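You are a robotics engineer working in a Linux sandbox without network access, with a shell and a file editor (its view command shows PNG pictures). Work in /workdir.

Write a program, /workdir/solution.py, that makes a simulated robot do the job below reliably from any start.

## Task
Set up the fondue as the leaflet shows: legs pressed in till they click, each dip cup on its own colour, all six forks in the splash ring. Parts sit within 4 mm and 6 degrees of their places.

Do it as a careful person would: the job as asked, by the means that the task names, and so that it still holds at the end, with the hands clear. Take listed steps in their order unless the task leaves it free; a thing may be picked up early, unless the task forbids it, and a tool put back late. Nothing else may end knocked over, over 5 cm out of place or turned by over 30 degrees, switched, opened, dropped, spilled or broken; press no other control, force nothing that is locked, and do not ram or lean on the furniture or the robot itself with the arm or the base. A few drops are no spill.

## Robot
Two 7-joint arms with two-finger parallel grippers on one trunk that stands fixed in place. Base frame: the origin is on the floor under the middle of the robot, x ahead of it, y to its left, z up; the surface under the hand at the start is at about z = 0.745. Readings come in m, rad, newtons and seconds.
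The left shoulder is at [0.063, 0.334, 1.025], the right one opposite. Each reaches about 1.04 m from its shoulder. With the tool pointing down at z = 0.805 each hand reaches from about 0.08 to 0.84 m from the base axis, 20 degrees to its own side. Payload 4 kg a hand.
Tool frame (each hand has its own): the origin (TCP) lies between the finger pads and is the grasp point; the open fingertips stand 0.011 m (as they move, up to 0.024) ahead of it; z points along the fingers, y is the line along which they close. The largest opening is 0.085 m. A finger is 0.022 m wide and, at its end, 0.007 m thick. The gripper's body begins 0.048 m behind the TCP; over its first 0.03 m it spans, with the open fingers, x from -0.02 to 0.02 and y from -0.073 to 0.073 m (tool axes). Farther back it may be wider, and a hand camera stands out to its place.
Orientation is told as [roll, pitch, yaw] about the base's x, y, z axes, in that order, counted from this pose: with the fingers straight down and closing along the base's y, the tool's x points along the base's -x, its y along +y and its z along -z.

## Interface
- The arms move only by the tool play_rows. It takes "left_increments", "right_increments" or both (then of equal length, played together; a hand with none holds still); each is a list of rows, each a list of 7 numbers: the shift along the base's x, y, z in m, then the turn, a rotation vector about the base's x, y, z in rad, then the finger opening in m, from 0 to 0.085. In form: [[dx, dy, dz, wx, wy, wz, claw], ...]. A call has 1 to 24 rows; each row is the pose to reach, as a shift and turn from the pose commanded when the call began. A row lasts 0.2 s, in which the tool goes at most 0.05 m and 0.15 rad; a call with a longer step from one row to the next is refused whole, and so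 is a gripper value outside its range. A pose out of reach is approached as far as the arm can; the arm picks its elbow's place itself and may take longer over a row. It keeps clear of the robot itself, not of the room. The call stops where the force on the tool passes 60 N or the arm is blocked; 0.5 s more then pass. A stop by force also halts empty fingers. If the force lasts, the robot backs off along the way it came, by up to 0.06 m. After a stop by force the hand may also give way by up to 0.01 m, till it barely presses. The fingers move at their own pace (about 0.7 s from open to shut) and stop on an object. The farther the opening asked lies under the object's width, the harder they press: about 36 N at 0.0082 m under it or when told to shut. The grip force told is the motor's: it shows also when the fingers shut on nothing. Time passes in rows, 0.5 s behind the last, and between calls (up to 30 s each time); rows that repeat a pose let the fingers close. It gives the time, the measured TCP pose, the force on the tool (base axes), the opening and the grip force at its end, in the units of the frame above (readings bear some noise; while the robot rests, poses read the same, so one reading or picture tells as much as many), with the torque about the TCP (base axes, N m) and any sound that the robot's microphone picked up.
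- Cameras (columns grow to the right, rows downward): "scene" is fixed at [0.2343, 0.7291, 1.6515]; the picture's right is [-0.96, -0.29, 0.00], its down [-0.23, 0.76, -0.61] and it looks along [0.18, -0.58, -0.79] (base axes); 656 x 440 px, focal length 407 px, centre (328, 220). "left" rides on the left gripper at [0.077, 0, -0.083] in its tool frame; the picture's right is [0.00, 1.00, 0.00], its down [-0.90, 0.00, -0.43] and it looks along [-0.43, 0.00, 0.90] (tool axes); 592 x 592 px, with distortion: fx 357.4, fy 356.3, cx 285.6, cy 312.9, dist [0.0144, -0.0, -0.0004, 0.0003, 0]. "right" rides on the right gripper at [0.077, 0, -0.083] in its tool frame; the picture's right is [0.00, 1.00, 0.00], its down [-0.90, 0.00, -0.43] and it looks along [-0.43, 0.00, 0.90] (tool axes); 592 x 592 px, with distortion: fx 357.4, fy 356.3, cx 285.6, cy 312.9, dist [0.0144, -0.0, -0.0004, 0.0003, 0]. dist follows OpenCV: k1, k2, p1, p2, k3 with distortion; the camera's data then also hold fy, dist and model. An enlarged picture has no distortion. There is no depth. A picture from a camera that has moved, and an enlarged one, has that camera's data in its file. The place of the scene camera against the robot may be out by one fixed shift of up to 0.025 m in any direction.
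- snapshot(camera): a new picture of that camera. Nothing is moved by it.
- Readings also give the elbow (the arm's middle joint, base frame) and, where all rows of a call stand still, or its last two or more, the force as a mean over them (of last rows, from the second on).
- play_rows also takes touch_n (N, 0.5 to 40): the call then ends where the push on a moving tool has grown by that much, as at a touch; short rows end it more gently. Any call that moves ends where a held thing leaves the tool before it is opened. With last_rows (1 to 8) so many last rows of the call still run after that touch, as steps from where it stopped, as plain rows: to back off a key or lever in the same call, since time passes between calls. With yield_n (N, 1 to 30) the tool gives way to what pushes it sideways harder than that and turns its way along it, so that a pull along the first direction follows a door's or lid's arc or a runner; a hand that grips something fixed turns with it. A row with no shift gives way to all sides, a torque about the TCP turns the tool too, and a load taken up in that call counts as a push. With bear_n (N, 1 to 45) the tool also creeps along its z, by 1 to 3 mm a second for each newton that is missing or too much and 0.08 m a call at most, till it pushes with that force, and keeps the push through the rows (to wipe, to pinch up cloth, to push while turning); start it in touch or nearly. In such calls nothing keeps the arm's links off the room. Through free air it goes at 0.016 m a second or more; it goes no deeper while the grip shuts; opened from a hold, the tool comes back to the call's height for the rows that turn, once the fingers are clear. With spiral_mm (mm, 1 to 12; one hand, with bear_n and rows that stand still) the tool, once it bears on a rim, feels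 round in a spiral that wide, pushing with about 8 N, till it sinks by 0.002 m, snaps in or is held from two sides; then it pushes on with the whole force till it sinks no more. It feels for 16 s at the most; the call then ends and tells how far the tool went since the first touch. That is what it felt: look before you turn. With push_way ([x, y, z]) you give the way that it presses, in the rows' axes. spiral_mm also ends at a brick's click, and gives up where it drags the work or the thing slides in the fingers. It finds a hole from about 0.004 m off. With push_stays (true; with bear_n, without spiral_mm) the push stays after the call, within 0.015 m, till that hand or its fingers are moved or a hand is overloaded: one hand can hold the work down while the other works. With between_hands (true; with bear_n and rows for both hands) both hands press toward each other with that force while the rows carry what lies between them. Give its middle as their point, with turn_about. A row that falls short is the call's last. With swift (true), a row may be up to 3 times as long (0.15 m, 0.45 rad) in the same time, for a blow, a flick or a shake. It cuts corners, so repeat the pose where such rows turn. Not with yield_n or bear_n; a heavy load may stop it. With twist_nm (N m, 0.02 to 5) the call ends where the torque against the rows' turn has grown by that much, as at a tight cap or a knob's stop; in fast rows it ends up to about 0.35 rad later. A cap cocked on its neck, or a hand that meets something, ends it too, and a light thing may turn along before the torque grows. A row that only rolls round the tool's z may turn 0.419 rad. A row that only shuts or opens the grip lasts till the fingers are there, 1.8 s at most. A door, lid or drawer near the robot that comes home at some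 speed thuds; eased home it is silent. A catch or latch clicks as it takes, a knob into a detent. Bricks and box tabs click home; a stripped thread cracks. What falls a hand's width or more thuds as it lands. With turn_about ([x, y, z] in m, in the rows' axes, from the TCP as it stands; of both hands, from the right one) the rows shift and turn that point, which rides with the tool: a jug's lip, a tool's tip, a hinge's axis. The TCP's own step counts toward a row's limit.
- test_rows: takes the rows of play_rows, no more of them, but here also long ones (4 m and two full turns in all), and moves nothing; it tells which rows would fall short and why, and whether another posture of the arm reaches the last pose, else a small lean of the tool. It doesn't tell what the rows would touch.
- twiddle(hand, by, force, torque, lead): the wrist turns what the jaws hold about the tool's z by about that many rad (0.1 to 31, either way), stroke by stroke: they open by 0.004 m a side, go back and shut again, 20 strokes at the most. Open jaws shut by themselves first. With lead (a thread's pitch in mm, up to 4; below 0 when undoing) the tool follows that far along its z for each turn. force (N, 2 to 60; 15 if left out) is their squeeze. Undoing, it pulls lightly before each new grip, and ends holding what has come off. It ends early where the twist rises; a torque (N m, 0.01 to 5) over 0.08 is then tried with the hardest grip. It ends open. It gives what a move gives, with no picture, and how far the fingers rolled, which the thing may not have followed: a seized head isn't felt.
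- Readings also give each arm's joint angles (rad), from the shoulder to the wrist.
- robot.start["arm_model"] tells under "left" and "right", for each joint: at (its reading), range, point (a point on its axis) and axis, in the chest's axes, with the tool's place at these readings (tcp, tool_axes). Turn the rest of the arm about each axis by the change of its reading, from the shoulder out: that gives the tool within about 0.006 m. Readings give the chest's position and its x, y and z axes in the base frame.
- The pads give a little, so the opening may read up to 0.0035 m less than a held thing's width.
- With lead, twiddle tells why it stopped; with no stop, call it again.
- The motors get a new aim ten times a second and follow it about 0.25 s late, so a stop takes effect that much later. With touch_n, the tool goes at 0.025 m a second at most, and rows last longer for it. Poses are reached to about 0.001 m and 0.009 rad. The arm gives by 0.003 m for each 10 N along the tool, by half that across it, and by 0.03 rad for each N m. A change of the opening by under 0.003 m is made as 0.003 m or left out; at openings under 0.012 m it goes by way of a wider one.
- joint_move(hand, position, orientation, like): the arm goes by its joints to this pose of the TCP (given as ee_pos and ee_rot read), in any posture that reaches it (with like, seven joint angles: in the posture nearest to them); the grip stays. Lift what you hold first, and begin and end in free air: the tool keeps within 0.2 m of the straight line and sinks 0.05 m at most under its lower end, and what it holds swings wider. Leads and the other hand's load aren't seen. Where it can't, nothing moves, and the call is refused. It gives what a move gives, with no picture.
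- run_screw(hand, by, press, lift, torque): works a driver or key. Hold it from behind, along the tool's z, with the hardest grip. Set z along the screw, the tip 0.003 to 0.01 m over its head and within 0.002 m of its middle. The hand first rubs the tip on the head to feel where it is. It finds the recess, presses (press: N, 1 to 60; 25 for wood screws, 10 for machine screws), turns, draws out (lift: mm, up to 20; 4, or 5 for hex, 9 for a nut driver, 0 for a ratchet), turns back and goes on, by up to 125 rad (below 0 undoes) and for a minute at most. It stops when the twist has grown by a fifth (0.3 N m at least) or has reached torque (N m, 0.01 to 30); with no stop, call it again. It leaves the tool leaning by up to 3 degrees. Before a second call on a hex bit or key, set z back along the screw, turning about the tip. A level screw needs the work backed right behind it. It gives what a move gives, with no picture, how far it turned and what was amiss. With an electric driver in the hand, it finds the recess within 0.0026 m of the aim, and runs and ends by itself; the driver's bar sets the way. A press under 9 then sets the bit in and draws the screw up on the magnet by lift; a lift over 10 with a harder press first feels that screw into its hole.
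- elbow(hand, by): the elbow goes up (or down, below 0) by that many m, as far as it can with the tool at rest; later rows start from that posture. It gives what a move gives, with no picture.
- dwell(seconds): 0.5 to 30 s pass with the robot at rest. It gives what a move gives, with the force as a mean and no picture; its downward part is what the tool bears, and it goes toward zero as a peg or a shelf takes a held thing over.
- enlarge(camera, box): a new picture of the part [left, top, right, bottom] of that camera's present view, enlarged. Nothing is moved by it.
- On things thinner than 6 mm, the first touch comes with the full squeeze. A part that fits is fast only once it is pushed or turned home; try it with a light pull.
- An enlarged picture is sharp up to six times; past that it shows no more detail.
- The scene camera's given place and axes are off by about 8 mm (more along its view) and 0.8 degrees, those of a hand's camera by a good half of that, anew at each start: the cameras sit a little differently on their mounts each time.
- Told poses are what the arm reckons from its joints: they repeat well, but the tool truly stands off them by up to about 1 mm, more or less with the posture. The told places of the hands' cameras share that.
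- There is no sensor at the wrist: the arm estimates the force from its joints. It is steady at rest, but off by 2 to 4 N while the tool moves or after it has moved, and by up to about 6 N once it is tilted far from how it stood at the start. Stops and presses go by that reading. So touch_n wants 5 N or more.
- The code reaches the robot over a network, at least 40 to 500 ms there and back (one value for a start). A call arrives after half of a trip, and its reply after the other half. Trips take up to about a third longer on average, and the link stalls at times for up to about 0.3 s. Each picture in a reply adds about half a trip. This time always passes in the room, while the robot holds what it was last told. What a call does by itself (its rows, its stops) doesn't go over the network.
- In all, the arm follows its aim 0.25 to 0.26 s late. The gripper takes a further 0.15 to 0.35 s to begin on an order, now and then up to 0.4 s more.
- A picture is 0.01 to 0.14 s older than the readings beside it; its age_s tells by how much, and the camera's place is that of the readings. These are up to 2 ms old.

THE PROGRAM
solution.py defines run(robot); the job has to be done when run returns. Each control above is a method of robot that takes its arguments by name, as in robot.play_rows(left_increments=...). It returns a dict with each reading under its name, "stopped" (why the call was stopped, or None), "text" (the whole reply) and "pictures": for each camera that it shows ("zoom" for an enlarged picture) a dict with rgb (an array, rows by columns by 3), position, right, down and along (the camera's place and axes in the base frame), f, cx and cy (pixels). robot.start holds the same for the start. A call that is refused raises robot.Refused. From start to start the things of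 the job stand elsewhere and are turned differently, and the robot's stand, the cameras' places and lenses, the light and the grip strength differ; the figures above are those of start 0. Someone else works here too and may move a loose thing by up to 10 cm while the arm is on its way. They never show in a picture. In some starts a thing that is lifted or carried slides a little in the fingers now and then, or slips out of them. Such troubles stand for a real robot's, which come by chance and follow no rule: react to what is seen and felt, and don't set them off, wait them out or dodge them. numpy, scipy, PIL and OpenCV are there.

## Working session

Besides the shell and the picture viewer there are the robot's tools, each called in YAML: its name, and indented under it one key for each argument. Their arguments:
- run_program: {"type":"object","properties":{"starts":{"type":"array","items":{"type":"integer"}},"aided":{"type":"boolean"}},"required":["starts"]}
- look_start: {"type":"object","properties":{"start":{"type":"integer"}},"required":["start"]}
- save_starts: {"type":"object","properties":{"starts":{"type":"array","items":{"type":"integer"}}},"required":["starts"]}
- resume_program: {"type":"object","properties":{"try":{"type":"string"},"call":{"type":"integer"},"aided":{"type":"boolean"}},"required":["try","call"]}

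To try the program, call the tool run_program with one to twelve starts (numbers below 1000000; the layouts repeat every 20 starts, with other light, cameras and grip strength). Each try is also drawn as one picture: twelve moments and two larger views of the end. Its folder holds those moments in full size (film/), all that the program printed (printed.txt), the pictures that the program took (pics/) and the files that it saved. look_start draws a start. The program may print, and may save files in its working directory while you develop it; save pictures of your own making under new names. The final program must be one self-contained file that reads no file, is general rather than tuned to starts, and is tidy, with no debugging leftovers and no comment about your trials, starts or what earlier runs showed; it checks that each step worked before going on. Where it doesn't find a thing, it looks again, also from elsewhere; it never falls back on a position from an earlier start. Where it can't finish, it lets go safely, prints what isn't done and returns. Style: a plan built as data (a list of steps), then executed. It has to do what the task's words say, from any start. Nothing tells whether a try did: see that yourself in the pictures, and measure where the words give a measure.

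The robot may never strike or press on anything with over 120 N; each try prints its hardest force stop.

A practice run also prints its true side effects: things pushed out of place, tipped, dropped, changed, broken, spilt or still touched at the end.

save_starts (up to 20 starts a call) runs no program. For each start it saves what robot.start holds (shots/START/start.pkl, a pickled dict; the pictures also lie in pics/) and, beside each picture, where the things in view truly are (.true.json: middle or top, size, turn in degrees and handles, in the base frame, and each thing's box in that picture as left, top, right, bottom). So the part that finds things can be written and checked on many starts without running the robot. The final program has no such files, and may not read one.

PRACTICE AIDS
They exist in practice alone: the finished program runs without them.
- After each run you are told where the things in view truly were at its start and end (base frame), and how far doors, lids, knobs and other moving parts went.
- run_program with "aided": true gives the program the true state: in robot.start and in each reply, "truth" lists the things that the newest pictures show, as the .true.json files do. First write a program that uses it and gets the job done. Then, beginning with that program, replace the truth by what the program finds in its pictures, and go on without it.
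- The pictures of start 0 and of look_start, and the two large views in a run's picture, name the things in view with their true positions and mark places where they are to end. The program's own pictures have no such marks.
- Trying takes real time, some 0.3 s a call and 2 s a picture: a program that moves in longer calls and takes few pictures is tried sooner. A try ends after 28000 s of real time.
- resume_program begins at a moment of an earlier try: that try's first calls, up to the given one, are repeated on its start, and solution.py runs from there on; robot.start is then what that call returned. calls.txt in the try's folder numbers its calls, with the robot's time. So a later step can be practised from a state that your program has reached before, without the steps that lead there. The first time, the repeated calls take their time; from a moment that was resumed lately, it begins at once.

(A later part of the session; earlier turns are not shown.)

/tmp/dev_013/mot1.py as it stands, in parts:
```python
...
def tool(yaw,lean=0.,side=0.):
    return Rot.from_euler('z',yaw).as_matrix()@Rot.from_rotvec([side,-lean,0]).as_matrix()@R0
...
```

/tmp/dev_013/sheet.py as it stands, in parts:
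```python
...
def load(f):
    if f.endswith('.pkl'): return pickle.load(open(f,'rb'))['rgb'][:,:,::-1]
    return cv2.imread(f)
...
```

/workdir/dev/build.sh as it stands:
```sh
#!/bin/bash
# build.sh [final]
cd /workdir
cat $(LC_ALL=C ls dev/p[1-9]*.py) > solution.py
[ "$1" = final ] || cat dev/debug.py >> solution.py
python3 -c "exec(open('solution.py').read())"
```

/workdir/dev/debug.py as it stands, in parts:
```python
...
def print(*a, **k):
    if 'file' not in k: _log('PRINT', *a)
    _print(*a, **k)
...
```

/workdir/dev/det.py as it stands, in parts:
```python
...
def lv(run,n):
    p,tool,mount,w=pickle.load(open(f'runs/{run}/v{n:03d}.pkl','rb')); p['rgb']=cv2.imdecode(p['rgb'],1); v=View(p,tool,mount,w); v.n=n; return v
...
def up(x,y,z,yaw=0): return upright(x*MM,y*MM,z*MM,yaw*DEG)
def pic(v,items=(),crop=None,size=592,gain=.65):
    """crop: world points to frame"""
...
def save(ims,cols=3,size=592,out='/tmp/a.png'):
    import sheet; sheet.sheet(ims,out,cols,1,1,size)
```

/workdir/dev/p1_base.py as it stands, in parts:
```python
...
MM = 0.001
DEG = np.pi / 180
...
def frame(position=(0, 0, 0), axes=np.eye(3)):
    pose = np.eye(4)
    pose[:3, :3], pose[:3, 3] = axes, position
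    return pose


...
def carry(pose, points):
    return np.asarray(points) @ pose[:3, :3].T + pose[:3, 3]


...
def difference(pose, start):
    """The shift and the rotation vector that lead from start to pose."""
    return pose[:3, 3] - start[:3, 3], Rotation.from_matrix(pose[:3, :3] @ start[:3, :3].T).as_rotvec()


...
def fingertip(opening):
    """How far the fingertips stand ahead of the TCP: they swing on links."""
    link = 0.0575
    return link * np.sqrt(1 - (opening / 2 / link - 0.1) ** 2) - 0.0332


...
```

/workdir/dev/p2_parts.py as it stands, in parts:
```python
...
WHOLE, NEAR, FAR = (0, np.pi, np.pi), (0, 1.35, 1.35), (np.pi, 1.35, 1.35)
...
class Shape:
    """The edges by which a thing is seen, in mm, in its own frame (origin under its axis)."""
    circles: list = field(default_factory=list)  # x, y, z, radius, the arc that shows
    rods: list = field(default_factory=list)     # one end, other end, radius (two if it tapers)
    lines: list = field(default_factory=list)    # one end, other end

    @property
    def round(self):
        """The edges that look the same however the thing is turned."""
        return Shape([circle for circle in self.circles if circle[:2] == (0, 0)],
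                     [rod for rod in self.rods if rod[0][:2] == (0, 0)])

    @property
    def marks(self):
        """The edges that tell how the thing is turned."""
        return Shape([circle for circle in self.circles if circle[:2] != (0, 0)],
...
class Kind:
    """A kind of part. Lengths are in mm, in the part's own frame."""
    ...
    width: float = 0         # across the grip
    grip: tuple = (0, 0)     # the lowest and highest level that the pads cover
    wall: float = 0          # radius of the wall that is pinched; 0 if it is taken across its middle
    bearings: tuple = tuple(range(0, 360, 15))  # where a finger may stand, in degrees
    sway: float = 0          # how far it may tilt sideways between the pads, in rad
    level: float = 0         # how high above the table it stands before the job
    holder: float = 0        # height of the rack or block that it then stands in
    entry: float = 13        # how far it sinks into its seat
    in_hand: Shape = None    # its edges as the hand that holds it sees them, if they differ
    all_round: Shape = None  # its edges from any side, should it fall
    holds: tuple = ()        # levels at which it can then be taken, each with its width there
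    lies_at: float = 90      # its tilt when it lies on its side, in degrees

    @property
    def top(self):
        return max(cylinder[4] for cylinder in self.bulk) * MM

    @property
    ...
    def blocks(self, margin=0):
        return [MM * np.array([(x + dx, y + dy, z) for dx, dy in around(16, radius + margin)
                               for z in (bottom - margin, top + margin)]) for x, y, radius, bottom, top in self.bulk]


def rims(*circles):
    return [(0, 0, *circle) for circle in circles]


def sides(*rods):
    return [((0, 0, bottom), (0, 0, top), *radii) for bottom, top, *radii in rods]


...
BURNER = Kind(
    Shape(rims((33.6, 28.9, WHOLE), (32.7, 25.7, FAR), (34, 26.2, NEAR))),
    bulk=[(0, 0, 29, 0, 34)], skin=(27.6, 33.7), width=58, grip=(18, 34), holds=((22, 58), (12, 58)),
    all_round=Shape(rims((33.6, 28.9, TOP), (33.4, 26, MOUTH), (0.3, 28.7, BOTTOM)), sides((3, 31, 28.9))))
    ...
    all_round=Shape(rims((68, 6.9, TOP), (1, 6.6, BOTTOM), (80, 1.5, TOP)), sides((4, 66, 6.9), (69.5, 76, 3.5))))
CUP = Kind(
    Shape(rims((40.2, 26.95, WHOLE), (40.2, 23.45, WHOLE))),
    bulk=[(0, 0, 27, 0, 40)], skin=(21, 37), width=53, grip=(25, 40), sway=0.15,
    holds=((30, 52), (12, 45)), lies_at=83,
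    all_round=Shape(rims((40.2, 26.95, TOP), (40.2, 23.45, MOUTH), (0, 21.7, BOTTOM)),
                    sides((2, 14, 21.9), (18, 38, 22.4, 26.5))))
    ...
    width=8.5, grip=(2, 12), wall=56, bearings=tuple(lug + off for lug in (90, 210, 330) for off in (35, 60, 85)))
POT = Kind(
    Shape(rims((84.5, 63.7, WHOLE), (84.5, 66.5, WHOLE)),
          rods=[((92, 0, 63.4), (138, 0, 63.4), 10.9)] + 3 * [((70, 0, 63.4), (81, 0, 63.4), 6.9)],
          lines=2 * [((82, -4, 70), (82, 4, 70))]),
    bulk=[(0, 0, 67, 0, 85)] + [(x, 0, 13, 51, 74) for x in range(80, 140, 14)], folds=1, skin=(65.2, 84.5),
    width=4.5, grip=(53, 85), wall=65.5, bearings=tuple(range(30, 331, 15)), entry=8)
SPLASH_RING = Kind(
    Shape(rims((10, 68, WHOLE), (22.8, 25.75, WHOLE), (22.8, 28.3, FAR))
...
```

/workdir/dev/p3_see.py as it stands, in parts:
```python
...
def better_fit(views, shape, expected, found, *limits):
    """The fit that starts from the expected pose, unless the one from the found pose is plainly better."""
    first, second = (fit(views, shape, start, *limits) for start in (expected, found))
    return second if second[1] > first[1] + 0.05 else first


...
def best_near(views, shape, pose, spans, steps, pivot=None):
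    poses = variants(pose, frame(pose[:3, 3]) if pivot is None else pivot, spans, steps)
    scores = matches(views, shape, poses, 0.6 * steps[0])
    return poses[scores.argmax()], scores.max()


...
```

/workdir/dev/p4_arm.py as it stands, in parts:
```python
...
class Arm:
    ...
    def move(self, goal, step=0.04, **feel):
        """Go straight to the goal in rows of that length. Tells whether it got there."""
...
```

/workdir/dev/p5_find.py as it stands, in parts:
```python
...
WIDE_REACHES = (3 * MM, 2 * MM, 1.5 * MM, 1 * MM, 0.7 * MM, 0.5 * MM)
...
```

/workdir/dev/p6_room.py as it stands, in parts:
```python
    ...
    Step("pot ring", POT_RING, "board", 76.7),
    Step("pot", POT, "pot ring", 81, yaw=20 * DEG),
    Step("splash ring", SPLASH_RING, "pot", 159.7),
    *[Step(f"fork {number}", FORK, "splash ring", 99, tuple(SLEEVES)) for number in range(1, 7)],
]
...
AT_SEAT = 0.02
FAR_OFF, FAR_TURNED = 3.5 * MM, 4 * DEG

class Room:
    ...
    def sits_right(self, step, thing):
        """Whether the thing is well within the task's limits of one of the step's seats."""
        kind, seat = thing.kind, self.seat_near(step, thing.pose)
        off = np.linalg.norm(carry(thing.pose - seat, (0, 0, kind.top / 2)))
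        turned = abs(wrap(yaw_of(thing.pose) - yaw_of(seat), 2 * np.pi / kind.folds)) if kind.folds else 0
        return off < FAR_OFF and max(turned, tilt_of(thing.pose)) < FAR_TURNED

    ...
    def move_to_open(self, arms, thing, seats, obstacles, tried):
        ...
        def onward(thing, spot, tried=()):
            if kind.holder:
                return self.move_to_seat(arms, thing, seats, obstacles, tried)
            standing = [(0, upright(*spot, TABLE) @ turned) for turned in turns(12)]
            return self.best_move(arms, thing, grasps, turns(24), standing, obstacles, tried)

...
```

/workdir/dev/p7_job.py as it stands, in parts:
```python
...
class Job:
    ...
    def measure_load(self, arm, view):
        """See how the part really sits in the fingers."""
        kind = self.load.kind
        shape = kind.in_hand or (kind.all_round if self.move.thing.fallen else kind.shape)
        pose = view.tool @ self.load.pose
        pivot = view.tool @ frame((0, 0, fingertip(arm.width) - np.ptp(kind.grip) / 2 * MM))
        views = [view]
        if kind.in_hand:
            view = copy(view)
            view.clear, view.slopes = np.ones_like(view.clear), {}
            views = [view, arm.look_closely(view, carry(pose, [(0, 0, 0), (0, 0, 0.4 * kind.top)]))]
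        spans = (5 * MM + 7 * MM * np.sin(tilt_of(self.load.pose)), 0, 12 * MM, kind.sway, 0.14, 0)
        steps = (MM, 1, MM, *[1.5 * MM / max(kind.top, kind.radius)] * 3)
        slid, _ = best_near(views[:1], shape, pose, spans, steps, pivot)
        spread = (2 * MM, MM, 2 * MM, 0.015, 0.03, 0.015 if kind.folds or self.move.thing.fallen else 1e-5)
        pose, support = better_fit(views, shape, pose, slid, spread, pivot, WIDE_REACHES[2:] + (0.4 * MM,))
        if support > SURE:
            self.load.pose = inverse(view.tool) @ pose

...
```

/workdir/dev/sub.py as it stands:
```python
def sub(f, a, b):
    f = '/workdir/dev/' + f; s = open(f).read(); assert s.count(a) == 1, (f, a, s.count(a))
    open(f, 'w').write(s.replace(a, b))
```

View /tmp/a.png

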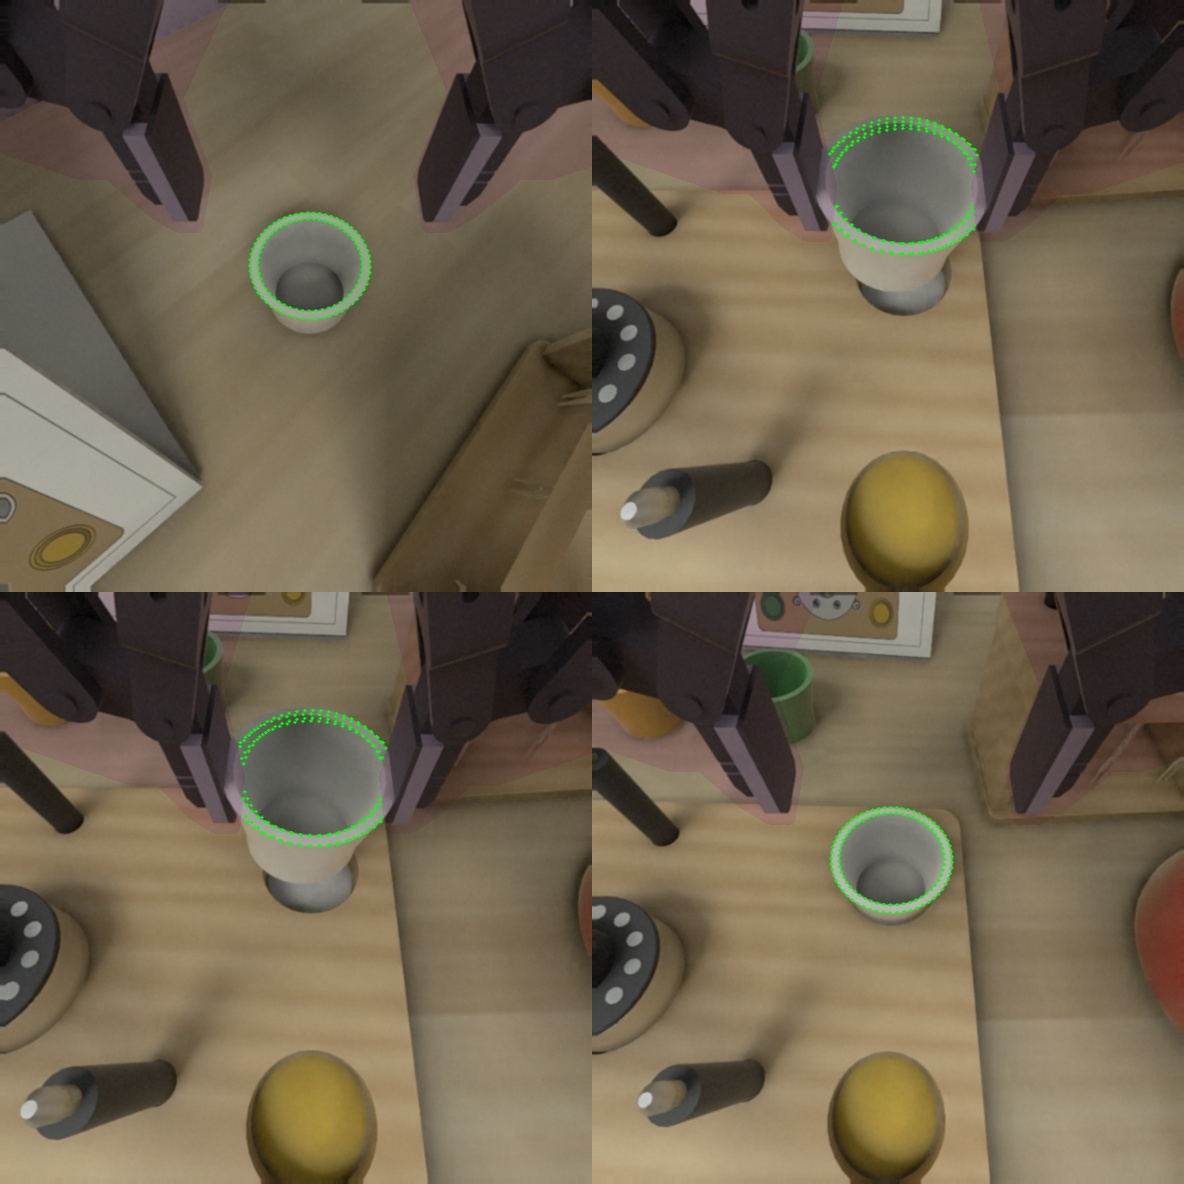

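```bash
cd /workdir; cat > dev/cuphand.py <<'EOF'
exec(open('dev/det.py').read())
import re
V=lambda s:np.array(s.split(),float)
name,kind={'cup':('dip cup',CUP),'burner':('burner cup',BURNER)}[sys.argv[1]]
def shape(c,r=[]): return Shape(kind.shape.circles+rims(*c),sides(*r))
if kind is CUP: S={'old':CUP.shape,'foot':shape([(0,21.7,NEAR)]),'all':shape([(0,21.7,NEAR)],[(2,14,21.9)]),'all2':shape([(0,21.7,NEAR)]*2,[(2,14,21.9)])}
else: S={'old':kind.shape,'foot':shape([(0.3,28.7,NEAR)])}
ims=[]; E={k:[] for k in S}
for f in sorted(glob.glob('runs/019_*/log.txt')):
    run=f.split('/')[1]; T=open(f).read()
    for P in [p for p in T.split('STEP ')[1:] if name in p[:20] and ' load ' in p]:
        m=re.search(r'seat \[(.*?)\] yaw (\S+)',P); seat=V(m[1]); n=int(re.search(r'load .* \[(\d+)',P)[1]); v=lv(run,n); w=52*MM if kind is CUP else 57*MM
        pose0=up(*(seat+(0,0,38)),float(m[2])); out=[]
        pivot=v.tool@frame((0,0,fingertip(w)-np.ptp(kind.grip)/2*MM))
        for k,sh in S.items():
            slid,_=best_near([v],sh,pose0,(5*MM,0,12*MM,kind.sway,.14,0),(MM,1,MM,*[1.5*MM/kind.top]*3),pivot)
            pose,sup=better_fit([v],sh,pose0,slid,(2*MM,MM,2*MM,.015,.03,1e-5),pivot,WIDE_REACHES[2:]+(.4*MM,))
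            e=v.tool[:3,:3].T@difference(pose,pose0)[0]*1e3; r=v.tool[:3,:3].T@difference(pose,pose0)[1]/DEG; E[k].append([*e,*r[:2],sup])
            out+=[k,np.round(e,1),np.round(r[:2],1),'%.2f'%sup]
        if sup<.75 or abs(r[:2]).max()>2 or E['old'][-1][-1]<.8: print(run,n,*out); ims.append(pic(v,[(sh,pose)],crop=carry(pose,kind.blocks()[0])))
for k in E: print(k,np.mean(E[k],0),np.std(E[k],0))
if ims: save(ims[:6])
EOF
python3 dev/cuphand.py burner; python3 dev/cuphand.py cup
```

```text
019_start31 27 old [-0.5  0.2  0.2] [0.3 0.2] 0.80 foot [ 0.6  0.2 -0.6] [0.6 0.9] 0.73
019_start32 27 old [-1.3  0.   0.7] [0.  0.1] 0.78 foot [-0.4 -0.  -0.1] [0.8 0.2] 0.80
019_start34 27 old [-0.3 -0.1 -0.2] [ 0.8 -0.1] 0.75 foot [ 0.3 -0.  -0.6] [0.7 0.4] 0.75
old [-0.55  0.15  0.2   0.18 -0.08  0.86] [0.74 0.23 0.63 0.29 0.16 0.07]
foot [-0.06  0.15 -0.09  0.3   0.3   0.81] [0.52 0.23 0.47 0.34 0.59 0.05]
019_start28 67 old [ 0.7 -0.3  0.9] [-0.1  1.5] 0.54 foot [-0.4  3.9 -0.8] [-5.  -0.6] 0.92 all [-0.4  3.9 -0.8] [-5.  -0.6] 0.85 all2 [-0.5  3.9 -0.8] [-5.  -0.7] 0.83
019_start33 51 old [0.1 1.  0.2] [-0.3 -0.1] 1.00 foot [-0.2  1.   0.4] [-0.3 -0.3] 0.88 all [-0.2  1.   0.4] [-0.3 -0.3] 0.81 all2 [-0.3  1.   0.4] [-0.3 -0.3] 0.74
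019_start34 66 old [ 0.9 -0.4 -0.1] [ 0.2 -1.7] 0.96 foot [-0.9 -0.4  1.6] [ 0.  -2.6] 0.89 all [-0.9 -0.4  1.6] [ 0.  -2.6] 0.82 all2 [-1.  -0.4  1.7] [ 0.  -2.6] 0.79
019_start34 72 old [-0.1 -2.3 -0.4] [ 4.3 -0.2] 0.92 foot [-0.5 -1.9 -0.2] [ 3.5 -0.4] 0.84 all [-0.5 -2.2 -0.2] [ 4.1 -0.4] 0.81 all2 [-0.5 -2.1 -0.2] [ 4.1 -0.4] 0.83
old [-0.05  0.28  0.01  0.09 -0.19  0.96] [0.42 0.76 0.69 0.82 0.45 0.08]
foot [-0.48  0.41  0.24 -0.08 -0.51  0.91] [0.44 0.95 0.71 1.11 0.43 0.03]
all [-0.48  0.4   0.23 -0.06 -0.51  0.86] [0.44 0.97 0.71 1.18 0.43 0.03]
all2 [-0.53  0.41  0.27 -0.07 -0.55  0.84] [0.46 0.97 0.73 1.18 0.44 0.04]
```

```bash
cd /workdir; sed -i "s/^if kind is CUP: S=.*/if kind is CUP: S={'old':CUP.shape,**{f'{z},{r}':shape([(z,r,NEAR)]) for z,r in ((0,21.2),(0,21.4),(0,22),(0,22.3))}}/" dev/cuphand.py; python3 dev/cuphand.py cup | tail -5
```

```text
old [-0.05  0.28  0.01  0.09 -0.19  0.96] [0.42 0.76 0.69 0.82 0.45 0.08]
0,21.2 [ 0.2   0.43 -0.22 -0.08 -0.04  0.89] [0.44 0.98 0.71 1.2  0.45 0.02]
0,21.4 [-0.06  0.42 -0.04 -0.08 -0.22  0.9 ] [0.44 0.97 0.7  1.19 0.43 0.03]
0,22 [-0.96  0.4   0.56 -0.06 -0.85  0.92] [0.45 0.97 0.73 1.16 0.42 0.03]
0,22.3 [-1.52  0.39  0.93 -0.04 -1.23  0.91] [0.46 0.96 0.75 1.15 0.39 0.05]
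```

```bash
cd /workdir; for k in "INSPECT4 POT" "inspect SPLASH" "inspect POT_RING" "inspect BURNER" "inspect REG" "inspect CUP" "inspect LEG" "inspect FORK" "review FORK" "review CUP"; do grep -h "$k" runs/019_*/log.txt | python3 -c "
import sys,re,numpy as np
np.set_printoptions(precision=2,suppress=True)
a=np.array([re.search(r'off \[(.*?)\]',l)[1].split() for l in sys.stdin if 'True' in l],float); print('$k',a.mean(0),a.std(0))"; done; grep -h "review FORK\|INSPECT4 FORK" runs/019_start35/log.txt
```

```text
INSPECT4 POT [0.17 0.66 0.81] [0.57 1.04 0.15]
inspect SPLASH [ 0.17 -0.25  0.25] [0.4  0.18 0.26]
inspect POT_RING [ 0.3  -0.12  0.01] [0.27 0.17 0.36]
inspect BURNER [-0.16 -0.17  0.12] [0.55 0.39 0.28]
inspect REG [0.2  0.12 0.22] [0.2  0.37 0.24]
inspect CUP [0.08 0.01 0.24] [0.39 0.34 0.33]
inspect LEG [0.32 0.05 0.05] [0.29 0.27 0.3 ]
inspect FORK [-0.19  0.05 -0.56] [0.48 0.48 0.46]
review FORK [-0.15  0.52 -1.06] [0.7  0.59 0.91]
review CUP [ 0.12  0.05 -0.05] [0.5  0.49 0.32]
 622.9 c374      review FORK  True sure 0.70 off [ 0.7  0.4 -2.2]  tilt 0.3 
 622.9 c374      review FORK  True sure 0.83 off [ 2.6  0.9 -2.4]  tilt 0.7 
 642.6 c382    INSPECT4 FORK  True sure 0.80 off [ 0.6 -0.3 -1. ]  tilt 0.1 [109, 110, 111, 112]
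 642.6 c382      review FORK  True sure 0.84 off [-0.   0.2 -0.6]  tilt 0.2 
 642.6 c382      review FORK  True sure 0.67 off [ 0.2  0.7 -2.6]  tilt 0.4 
 642.6 c382      review FORK  True sure 0.70 off [-0.6  0.9 -0.4]  tilt 0.1 
 642.6 c382      review FORK  True sure 0.69 off [ 0.1  0.5 -0.5]  tilt 0.1 
```

```bash
cd /workdir; cat > /tmp/e.py <<'EOF'
import sys; sys.path.insert(0,'dev')
from sub import sub
sub('p2_parts.py','''    @property
    def round(self):''','''    def plus(self, circles):
        return replace(self, circles=self.circles + circles)

    @property
    def round(self):''')
sub('p2_parts.py','''    in_hand: Shape = None    # its edges as the hand that holds it sees them, if they differ
''','''    leeway: float = 3.5      # how far off its seat it may be left
    in_hand: Shape = None    # its edges as the hand that holds it sees them, if they differ
''')
sub('p2_parts.py','''CUP = Kind(
    Shape(rims((40.2, 26.95, WHOLE), (40.2, 23.45, WHOLE))),
    bulk=[(0, 0, 27, 0, 40)], skin=(21, 37), width=53, grip=(25, 40), sway=0.15,
    holds=((30, 52), (12, 45)), lies_at=83,
''','''CUP_RIM = Shape(rims((40.2, 26.95, WHOLE), (40.2, 23.45, WHOLE)))
CUP = Kind(
    CUP_RIM, bulk=[(0, 0, 27, 0, 40)], skin=(21, 37), width=53, grip=(25, 40), sway=0.15,
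    holds=((30, 52), (12, 45)), lies_at=83, in_hand=CUP_RIM.plus(rims((0, 21.3, NEAR))),
''')
sub('p2_parts.py','''POT = Kind(
    Shape(rims((84.5, 63.7, WHOLE), (84.5, 66.5, WHOLE)),
          rods=[((92, 0, 63.4), (138, 0, 63.4), 10.9)] + 3 * [((70, 0, 63.4), (81, 0, 63.4), 6.9)],
          lines=2 * [((82, -4, 70), (82, 4, 70))]),
    bulk=[(0, 0, 67, 0, 85)] + [(x, 0, 13, 51, 74) for x in range(80, 140, 14)], folds=1, skin=(65.2, 84.5),
    width=4.5, grip=(53, 85), wall=65.5, bearings=tuple(range(30, 331, 15)), entry=8)
''','''POT_RIM_AND_HANDLE = Shape(
    rims((84.5, 63.7, WHOLE), (84.5, 66.5, WHOLE)),
    rods=[((92, 0, 63.4), (138, 0, 63.4), 10.9)] + 3 * [((70, 0, 63.4), (81, 0, 63.4), 6.9)],
    lines=2 * [((82, -4, 70), (82, 4, 70))])
POT = Kind(
    POT_RIM_AND_HANDLE, bulk=[(0, 0, 67, 0, 85)] + [(x, 0, 13, 51, 74) for x in range(80, 140, 14)], folds=1,
    skin=(65.2, 84.5), width=4.5, grip=(53, 85), wall=65.5, bearings=tuple(range(30, 331, 15)), entry=8, leeway=2.3,
    in_hand=POT_RIM_AND_HANDLE.plus(rims((10.5, 58.3, FAR), (14.8, 63.5, FAR), (13.5, 66.7, NEAR))))
''')
sub('p6_room.py','''POT, "pot ring", 81,''','''POT, "pot ring", 81.8,''')
sub('p6_room.py','''"pot", 159.7)''','''"pot", 159.9)''')
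sub('p6_room.py','''"splash ring", 99,''','''"splash ring", 98.5,''')
sub('p6_room.py','''FAR_OFF, FAR_TURNED = 3.5 * MM, 4 * DEG''','''FAR_TURNED = 4 * DEG''')
sub('p6_room.py','''off < FAR_OFF and''','''off < kind.leeway * MM and''')
sub('p7_job.py','''        kind = self.load.kind
        shape = kind.in_hand or (kind.all_round if self.move.thing.fallen else kind.shape)
''','''        kind, fallen = self.load.kind, self.move.thing.fallen
        shape = kind.all_round if fallen and not kind.holder else kind.in_hand or kind.shape
''')
sub('p7_job.py','''        if kind.in_hand:
            view = copy''','''        if kind.holder:
            view = copy''')
sub('p7_job.py','''0.015 if kind.folds or self.move.thing.fallen else 1e-5)''','''0.015 if kind.folds or fallen else 1e-5)''')
EOF
python3 /tmp/e.py; dev/build.sh
```

```text
(no output)
```

run_program:
  starts: [36,37,38,39,40,41,42,43]

```text
start 36: the program ran to its end; ended at 637 s after 356 calls; force stops 0; side effects: none; picture: runs/020_start36/film.png
truly, at the start (base frame, m): fondue board middle [0.41, 0.13, 0.755], turned -90.0 degrees; burner cup middle [0.257, 0.238, 0.762], turned -76.0 degrees; flame regulator middle [0.259, 0.345, 0.756], turned 81.0 degrees; pot ring middle [0.366, 0.537, 0.751], turned 78.0 degrees; fondue pot middle [0.36, -0.199, 0.787], turned 85.0 degrees; splash ring middle [0.606, 0.532, 0.756], turned -72.0 degrees; fondue fork middle [0.486, -0.099, 0.842], turned -97.0 degrees; fondue fork middle [0.48, -0.143, 0.842], turned -97.0 degrees; fondue fork middle [0.475, -0.188, 0.842], turned -97.0 degrees; fondue fork middle [0.536, -0.105, 0.842], turned -97.0 degrees; fondue fork middle [0.53, -0.15, 0.842], turned -97.0 degrees; fondue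 fork middle [0.524, -0.194, 0.842], turned -97.0 degrees; green dip cup middle [0.621, 0.029, 0.765], turned 24.0 degrees; yellow dip cup middle [0.558, 0.179, 0.765], turned -83.0 degrees; blue dip cup middle [0.636, 0.172, 0.765], turned -98.0 degrees; white dip cup middle [0.632, -0.159, 0.765], turned 0.0 degrees
truly, at the end (base frame, m): fondue board middle [0.41, 0.13, 0.755], turned -90.0 degrees; fondue pot middle [0.423, 0.091, 0.869], turned -70.0 degrees; splash ring middle [0.411, 0.127, 0.916], turned -92.0 degrees; fondue fork middle [0.45, 0.102, 0.928], turned -38.0 degrees; fondue fork middle [0.37, 0.105, 0.928], turned -84.0 degrees; fondue fork middle [0.372, 0.151, 0.928], turned -158.0 degrees; fondue fork middle [0.409, 0.081, 0.928], turned 21.0 degrees; yellow dip cup middle [0.361, 0.007, 0.773], turned -67.0 degrees; blue dip cup middle [0.46, 0.252, 0.773], turned -83.0 degrees; white dip cup middle [0.46, 0.007, 0.773], turned -15.0 degrees; fork stand middle [0.505, -0.146, 0.791], turned -97.0 degrees
The fondue is set up.

start 37: the program ran to its end; ended at 601 s after 353 calls; force stops 0; side effects: none; picture: runs/020_start37/film.png
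truly, at the start (base frame, m): fondue board middle [0.441, 0.035, 0.755], turned -88.0 degrees; burner cup middle [0.275, 0.187, 0.762], turned -5.0 degrees; flame regulator middle [0.658, 0.365, 0.756], turned 161.0 degrees; pot ring middle [0.331, 0.414, 0.751], turned -177.0 degrees; fondue pot middle [0.333, -0.286, 0.787], turned -70.0 degrees; splash ring middle [0.514, 0.5, 0.756], turned 76.0 degrees; fondue fork middle [0.483, -0.212, 0.842], turned -74.0 degrees; fondue fork middle [0.495, -0.255, 0.842], turned -74.0 degrees; fondue fork middle [0.507, -0.298, 0.842], turned -74.0 degrees; fondue fork middle [0.531, -0.198, 0.842], turned -74.0 degrees; fondue fork middle [0.543, -0.242, 0.842], turned -74.0 degrees; fondue fork middle [0.555, -0.285, 0.842], turned -74.0 degrees; green dip cup middle [0.633, -0.185, 0.765], turned -92.0 degrees; yellow dip cup middle [0.267, 0.015, 0.765], turned -28.0 degrees; blue dip cup middle [0.625, -0.108, 0.765], turned 18.0 degrees; white dip cup middle [0.632, 0.055, 0.765], turned 154.0 degrees
truly, at the end (base frame, m): fondue board middle [0.441, 0.035, 0.755], turned -88.0 degrees; burner cup middle [0.44, 0.034, 0.77], turned -17.0 degrees; flame regulator middle [0.441, 0.034, 0.79], turned 122.0 degrees; pot ring middle [0.436, 0.023, 0.827], turned 152.0 degrees; fondue pot middle [0.455, -0.002, 0.869], turned -69.0 degrees; splash ring middle [0.44, 0.035, 0.916], turned 32.0 degrees; fondue fork middle [0.439, 0.081, 0.928], turned -27.0 degrees; fondue fork middle [0.479, 0.06, 0.928], turned -57.0 degrees; fondue fork middle [0.481, 0.014, 0.928], turned -13.0 degrees; fondue fork middle [0.4, 0.057, 0.928], turned -12.0 degrees; fondue fork middle [0.401, 0.011, 0.928], turned -73.0 degrees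; fondue fork middle [0.441, -0.011, 0.928], turned 32.0 degrees; green dip cup middle [0.386, 0.155, 0.773], turned 1.0 degrees; yellow dip cup middle [0.396, -0.089, 0.773], turned 34.0 degrees; blue dip cup middle [0.486, 0.159, 0.773], turned -39.0 degrees; white dip cup middle [0.496, -0.086, 0.773], turned 126.0 degrees
The fondue is set up.

start 38: the program ran to its end; ended at 769 s after 374 calls; force stops 0; side effects: none; picture: runs/020_start38/film.png
truly, at the start (base frame, m): fondue board middle [0.388, -0.041, 0.755], turned -95.0 degrees; burner cup middle [0.296, 0.188, 0.762], turned 126.0 degrees; flame regulator middle [0.393, 0.237, 0.756], turned -139.0 degrees; pot ring middle [0.406, 0.454, 0.751], turned 71.0 degrees; fondue pot middle [0.309, -0.464, 0.787], turned -76.0 degrees; splash ring middle [0.677, 0.391, 0.756], turned -94.0 degrees; fondue fork middle [0.462, -0.251, 0.842], turned -94.0 degrees; fondue fork middle [0.459, -0.296, 0.842], turned -94.0 degrees; fondue fork middle [0.456, -0.341, 0.842], turned -94.0 degrees; fondue fork middle [0.512, -0.255, 0.842], turned -94.0 degrees; fondue fork middle [0.509, -0.3, 0.842], turned -94.0 degrees; fondue fork middle [0.506, -0.345, 0.842], turned -94.0 degrees; green dip cup middle [0.55, -0.041, 0.765], turned -110.0 degrees; yellow dip cup middle [0.646, 0.271, 0.765], turned 80.0 degrees; blue dip cup middle [0.587, 0.092, 0.765], turned -48.0 degrees; white dip cup middle [0.64, -0.228, 0.765], turned 63.0 degrees
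truly, at the end (base frame, m): fondue board middle [0.388, -0.041, 0.755], turned -95.0 degrees; burner cup middle [0.388, -0.042, 0.77], turned 122.0 degrees; flame regulator middle [0.388, -0.042, 0.79], turned 175.0 degrees; pot ring middle [0.383, -0.03, 0.827], turned 25.0 degrees; fondue pot middle [0.4, -0.08, 0.869], turned -75.0 degrees; splash ring middle [0.39, -0.041, 0.916], turned -155.0 degrees; fondue fork middle [0.428, -0.067, 0.928], turned -23.0 degrees; fondue fork middle [0.386, -0.087, 0.928], turned 7.0 degrees; fondue fork middle [0.348, -0.06, 0.928], turned -84.0 degrees; fondue fork middle [0.352, -0.015, 0.928], turned -24.0 degrees; green dip cup middle [0.349, 0.084, 0.773], turned -100.0 degrees; yellow dip cup middle [0.328, -0.159, 0.773], turned 90.0 degrees; blue dip cup middle [0.449, 0.076, 0.773], turned -53.0 degrees; white dip cup middle [0.428, -0.167, 0.773], turned 58.0 degrees; stand leg middle [0.464, -0.048, 0.793], turned -113.0 degrees; stand leg middle [0.356, 0.028, 0.793], turned -114.0 degrees
The fondue is set up.

start 39: the program ran to its end; ended at 707 s after 354 calls; force stops 0; side effects: none; picture: runs/020_start39/film.png
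truly, at the start (base frame, m): fondue board middle [0.432, 0.118, 0.755], turned -90.0 degrees; burner cup middle [0.303, 0.383, 0.762], turned 82.0 degrees; flame regulator middle [0.637, 0.508, 0.756], turned 83.0 degrees; pot ring middle [0.35, 0.58, 0.751], turned 94.0 degrees; fondue pot middle [0.363, -0.238, 0.787], turned -87.0 degrees; splash ring middle [0.518, 0.528, 0.756], turned 178.0 degrees; fondue fork middle [0.538, -0.149, 0.842], turned -99.0 degrees; fondue fork middle [0.531, -0.194, 0.842], turned -99.0 degrees; fondue fork middle [0.524, -0.238, 0.842], turned -99.0 degrees; fondue fork middle [0.587, -0.157, 0.842], turned -99.0 degrees; fondue fork middle [0.58, -0.201, 0.842], turned -99.0 degrees; fondue fork middle [0.573, -0.246, 0.842], turned -99.0 degrees; green dip cup middle [0.626, -0.015, 0.765], turned 79.0 degrees; yellow dip cup middle [0.629, 0.188, 0.765], turned 18.0 degrees; blue dip cup middle [0.483, 0.394, 0.765], turned 50.0 degrees; white dip cup middle [0.683, -0.103, 0.765], turned 171.0 degrees
truly, at the end (base frame, m): fondue board middle [0.432, 0.118, 0.755], turned -90.0 degrees; burner cup middle [0.433, 0.118, 0.77], turned 37.0 degrees; pot ring middle [0.426, 0.129, 0.827], turned 30.0 degrees; fondue pot middle [0.447, 0.08, 0.869], turned -69.0 degrees; splash ring middle [0.433, 0.119, 0.916], turned 150.0 degrees; fondue fork middle [0.432, 0.165, 0.928], turned -24.0 degrees; fondue fork middle [0.472, 0.142, 0.928], turned -54.0 degrees; fondue fork middle [0.393, 0.096, 0.928], turned -113.0 degrees; fondue fork middle [0.394, 0.142, 0.928], turned -8.0 degrees; fondue fork middle [0.473, 0.097, 0.928], turned -69.0 degrees; fondue fork middle [0.433, 0.073, 0.928], turned 6.0 degrees; green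 dip cup middle [0.382, 0.24, 0.773], turned 94.0 degrees; yellow dip cup middle [0.383, -0.004, 0.773], turned 34.0 degrees; blue dip cup middle [0.482, 0.24, 0.773], turned 35.0 degrees; white dip cup middle [0.483, -0.003, 0.773], turned -174.0 degrees; stand leg middle [0.395, 0.052, 0.793], turned -110.0 degrees
The fondue is set up.

start 40: the program ran to its end; ended at 784 s after 435 calls; force stops 0; side effects: none; picture: runs/020_start40/film.png
truly, at the start (base frame, m): fondue board middle [0.397, 0.009, 0.755], turned -93.0 degrees; burner cup middle [0.266, 0.283, 0.762], turned -99.0 degrees; flame regulator middle [0.391, 0.237, 0.756], turned 18.0 degrees; pot ring middle [0.327, 0.408, 0.751], turned 1.0 degrees; fondue pot middle [0.339, -0.243, 0.787], turned 1.0 degrees; splash ring middle [0.581, 0.489, 0.756], turned 43.0 degrees; fondue fork middle [0.523, -0.234, 0.842], turned -83.0 degrees; fondue fork middle [0.528, -0.278, 0.842], turned -83.0 degrees; fondue fork middle [0.533, -0.323, 0.842], turned -83.0 degrees; fondue fork middle [0.573, -0.228, 0.842], turned -83.0 degrees; fondue fork middle [0.578, -0.273, 0.842], turned -83.0 degrees; fondue fork middle [0.583, -0.317, 0.842], turned -83.0 degrees; green dip cup middle [0.594, -0.032, 0.765], turned -90.0 degrees; yellow dip cup middle [0.583, 0.052, 0.765], turned -106.0 degrees; blue dip cup middle [0.579, 0.154, 0.765], turned -67.0 degrees; white dip cup middle [0.557, -0.135, 0.765], turned 106.0 degrees
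truly, at the end (base frame, m): fondue board middle [0.397, 0.009, 0.755], turned -93.0 degrees; burner cup middle [0.397, 0.01, 0.77], turned 109.0 degrees; pot ring middle [0.409, 0.008, 0.827], turned -93.0 degrees; fondue pot middle [0.409, -0.031, 0.869], turned -73.0 degrees; splash ring middle [0.398, 0.008, 0.916], turned -33.0 degrees; fondue fork middle [0.436, -0.017, 0.928], turned -27.0 degrees; fondue fork middle [0.356, -0.012, 0.928], turned -79.0 degrees; fondue fork middle [0.395, -0.037, 0.928], turned 34.0 degrees; green dip cup middle [0.354, 0.134, 0.773], turned -78.0 degrees; yellow dip cup middle [0.341, -0.109, 0.773], turned -11.0 degrees; blue dip cup middle [0.453, 0.129, 0.773], turned -70.0 degrees; white dip cup middle [0.441, -0.115, 0.773], turned 163.0 degrees; stand leg middle [0.363, 0.077, 0.793], turned -119.0 degrees; fork stand middle [0.553, -0.276, 0.791], turned -83.0 degrees
yellow dip cup: the part has slipped out of the fingers
splash ring: the part does not sit right
The fondue is set up.

start 41: the program ran to its end; ended at 667 s after 351 calls; force stops 0; side effects: none; picture: runs/020_start41/film.png
truly, at the start (base frame, m): fondue board middle [0.378, 0.148, 0.755], turned -92.0 degrees; burner cup middle [0.25, 0.394, 0.762], turned -174.0 degrees; flame regulator middle [0.377, 0.392, 0.756], turned -8.0 degrees; pot ring middle [0.355, 0.604, 0.751], turned 110.0 degrees; fondue pot middle [0.354, -0.185, 0.787], turned -108.0 degrees; splash ring middle [0.597, 0.547, 0.756], turned -2.0 degrees; fondue fork middle [0.492, -0.147, 0.842], turned -88.0 degrees; fondue fork middle [0.493, -0.192, 0.842], turned -88.0 degrees; fondue fork middle [0.495, -0.237, 0.842], turned -88.0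 degrees; fondue fork middle [0.541, -0.145, 0.842], turned -88.0 degrees; fondue fork middle [0.543, -0.19, 0.842], turned -88.0 degrees; fondue fork middle [0.545, -0.235, 0.842], turned -88.0 degrees; green dip cup middle [0.618, 0.167, 0.765], turned 35.0 degrees; yellow dip cup middle [0.638, 0.074, 0.765], turned 0.0 degrees; blue dip cup middle [0.474, 0.399, 0.765], turned 82.0 degrees; white dip cup middle [0.541, 0.046, 0.765], turned -77.0 degrees
truly, at the end (base frame, m): fondue board middle [0.378, 0.148, 0.755], turned -92.0 degrees; fondue pot middle [0.391, 0.11, 0.869], turned -70.0 degrees; splash ring middle [0.377, 0.149, 0.916], turned -32.0 degrees; fondue fork middle [0.379, 0.195, 0.928], turned 0.0 degrees; fondue fork middle [0.416, 0.125, 0.928], turned -30.0 degrees; fondue fork middle [0.338, 0.173, 0.928], turned -14.0 degrees; fondue fork middle [0.337, 0.127, 0.928], turned -90.0 degrees; fondue fork middle [0.376, 0.103, 0.928], turned 30.0 degrees; green dip cup middle [0.332, 0.271, 0.773], turned 34.0 degrees; yellow dip cup middle [0.325, 0.028, 0.773], turned -76.0 degrees; blue dip cup middle [0.431, 0.269, 0.773], turned 65.0 degrees; white dip cup middle [0.425, 0.024, 0.773], turned -79.0 degrees; fork stand middle [0.518, -0.191, 0.791], turned -88.0 degrees
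The fondue is set up.

start 42: the program ran to its end; ended at 809 s after 378 calls; force stops 0; side effects: none; picture: runs/020_start42/film.png
truly, at the start (base frame, m): fondue board middle [0.481, 0.09, 0.755], turned -90.0 degrees; burner cup middle [0.348, 0.319, 0.762], turned 26.0 degrees; flame regulator middle [0.462, 0.344, 0.756], turned -93.0 degrees; pot ring middle [0.43, 0.468, 0.751], turned 177.0 degrees; fondue pot middle [0.397, -0.256, 0.787], turned -72.0 degrees; splash ring middle [0.665, 0.473, 0.756], turned 21.0 degrees; fondue fork middle [0.551, -0.164, 0.842], turned -88.0 degrees; fondue fork middle [0.553, -0.209, 0.842], turned -88.0 degrees; fondue fork middle [0.555, -0.254, 0.842], turned -88.0 degrees; fondue fork middle [0.601, -0.162, 0.842], turned -88.0 degrees; fondue fork middle [0.603, -0.207, 0.842], turned -88.0 degrees; fondue fork middle [0.605, -0.252, 0.842], turned -88.0 degrees; green dip cup middle [0.658, -0.019, 0.765], turned 151.0 degrees; yellow dip cup middle [0.671, 0.095, 0.765], turned 71.0 degrees; blue dip cup middle [0.651, 0.184, 0.765], turned -123.0 degrees; white dip cup middle [0.68, -0.151, 0.765], turned -153.0 degrees
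truly, at the end (base frame, m): fondue board middle [0.481, 0.089, 0.755], turned -90.0 degrees; burner cup middle [0.481, 0.09, 0.77], turned -123.0 degrees; pot ring middle [0.475, 0.078, 0.827], turned 150.0 degrees; fondue pot middle [0.495, 0.052, 0.869], turned -69.0 degrees; splash ring middle [0.481, 0.089, 0.916], turned 31.0 degrees; fondue fork middle [0.48, 0.135, 0.928], turned -27.0 degrees; fondue fork middle [0.52, 0.112, 0.928], turned -42.0 degrees; fondue fork middle [0.441, 0.065, 0.928], turned -117.0 degrees; fondue fork middle [0.441, 0.111, 0.928], turned -12.0 degrees; fondue fork middle [0.481, 0.043, 0.928], turned 33.0 degrees; fondue fork middle [0.52, 0.066, 0.928], turned -72.0 degrees; green dip cup middle [0.429, 0.211, 0.773], turned 166.0 degrees; yellow dip cup middle [0.432, -0.033, 0.773], turned 98.0 degrees; blue dip cup middle [0.529, 0.212, 0.773], turned -168.0 degrees; white dip cup middle [0.532, -0.032, 0.773], turned -4.0 degrees; stand leg middle [0.443, 0.023, 0.793], turned -113.0 degrees
burner cup: the part is not where it was
The fondue is set up.

start 43: the program ran to its end; ended at 759 s after 381 calls; force stops 0; side effects: none; picture: runs/020_start43/film.png
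truly, at the start (base frame, m): fondue board middle [0.444, 0.078, 0.755], turned -87.0 degrees; burner cup middle [0.324, 0.3, 0.762], turned -92.0 degrees; flame regulator middle [0.418, 0.319, 0.756], turned -163.0 degrees; pot ring middle [0.362, 0.532, 0.751], turned -176.0 degrees; fondue pot middle [0.393, -0.297, 0.787], turned -117.0 degrees; splash ring middle [0.549, 0.447, 0.756], turned 0.0 degrees; fondue fork middle [0.544, -0.183, 0.842], turned -93.0 degrees; fondue fork middle [0.541, -0.228, 0.842], turned -93.0 degrees; fondue fork middle [0.539, -0.273, 0.842], turned -93.0 degrees; fondue fork middle [0.594, -0.186, 0.842], turned -93.0 degrees; fondue fork middle [0.591, -0.231, 0.842], turned -93.0 degrees; fondue fork middle [0.589, -0.276, 0.842], turned -93.0 degrees; green dip cup middle [0.639, 0.025, 0.765], turned 48.0 degrees; yellow dip cup middle [0.654, -0.08, 0.765], turned -59.0 degrees; blue dip cup middle [0.631, 0.183, 0.765], turned -33.0 degrees; white dip cup middle [0.686, -0.257, 0.765], turned -173.0 degrees
truly, at the end (base frame, m): fondue board middle [0.444, 0.078, 0.755], turned -87.0 degrees; pot ring middle [0.439, 0.066, 0.827], turned 153.0 degrees; fondue pot middle [0.461, 0.041, 0.869], turned -66.0 degrees; splash ring middle [0.445, 0.077, 0.916], turned -27.0 degrees; fondue fork middle [0.405, 0.098, 0.928], turned 0.0 degrees; fondue fork middle [0.447, 0.031, 0.928], turned 14.0 degrees; fondue fork middle [0.486, 0.057, 0.928], turned -61.0 degrees; fondue fork middle [0.443, 0.123, 0.928], turned -30.0 degrees; fondue fork middle [0.407, 0.052, 0.928], turned -121.0 degrees; green dip cup middle [0.388, 0.196, 0.773], turned 126.0 degrees; yellow dip cup middle [0.401, -0.047, 0.773], turned -101.0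 degrees; blue dip cup middle [0.487, 0.201, 0.773], turned -29.0 degrees; white dip cup middle [0.501, -0.042, 0.773], turned -140.0 degrees; stand leg middle [0.403, 0.141, 0.793], turned -112.0 degrees; fork stand middle [0.566, -0.23, 0.791], turned -93.0 degrees
white dip cup: the part is not where it was
The fondue is set up.
```

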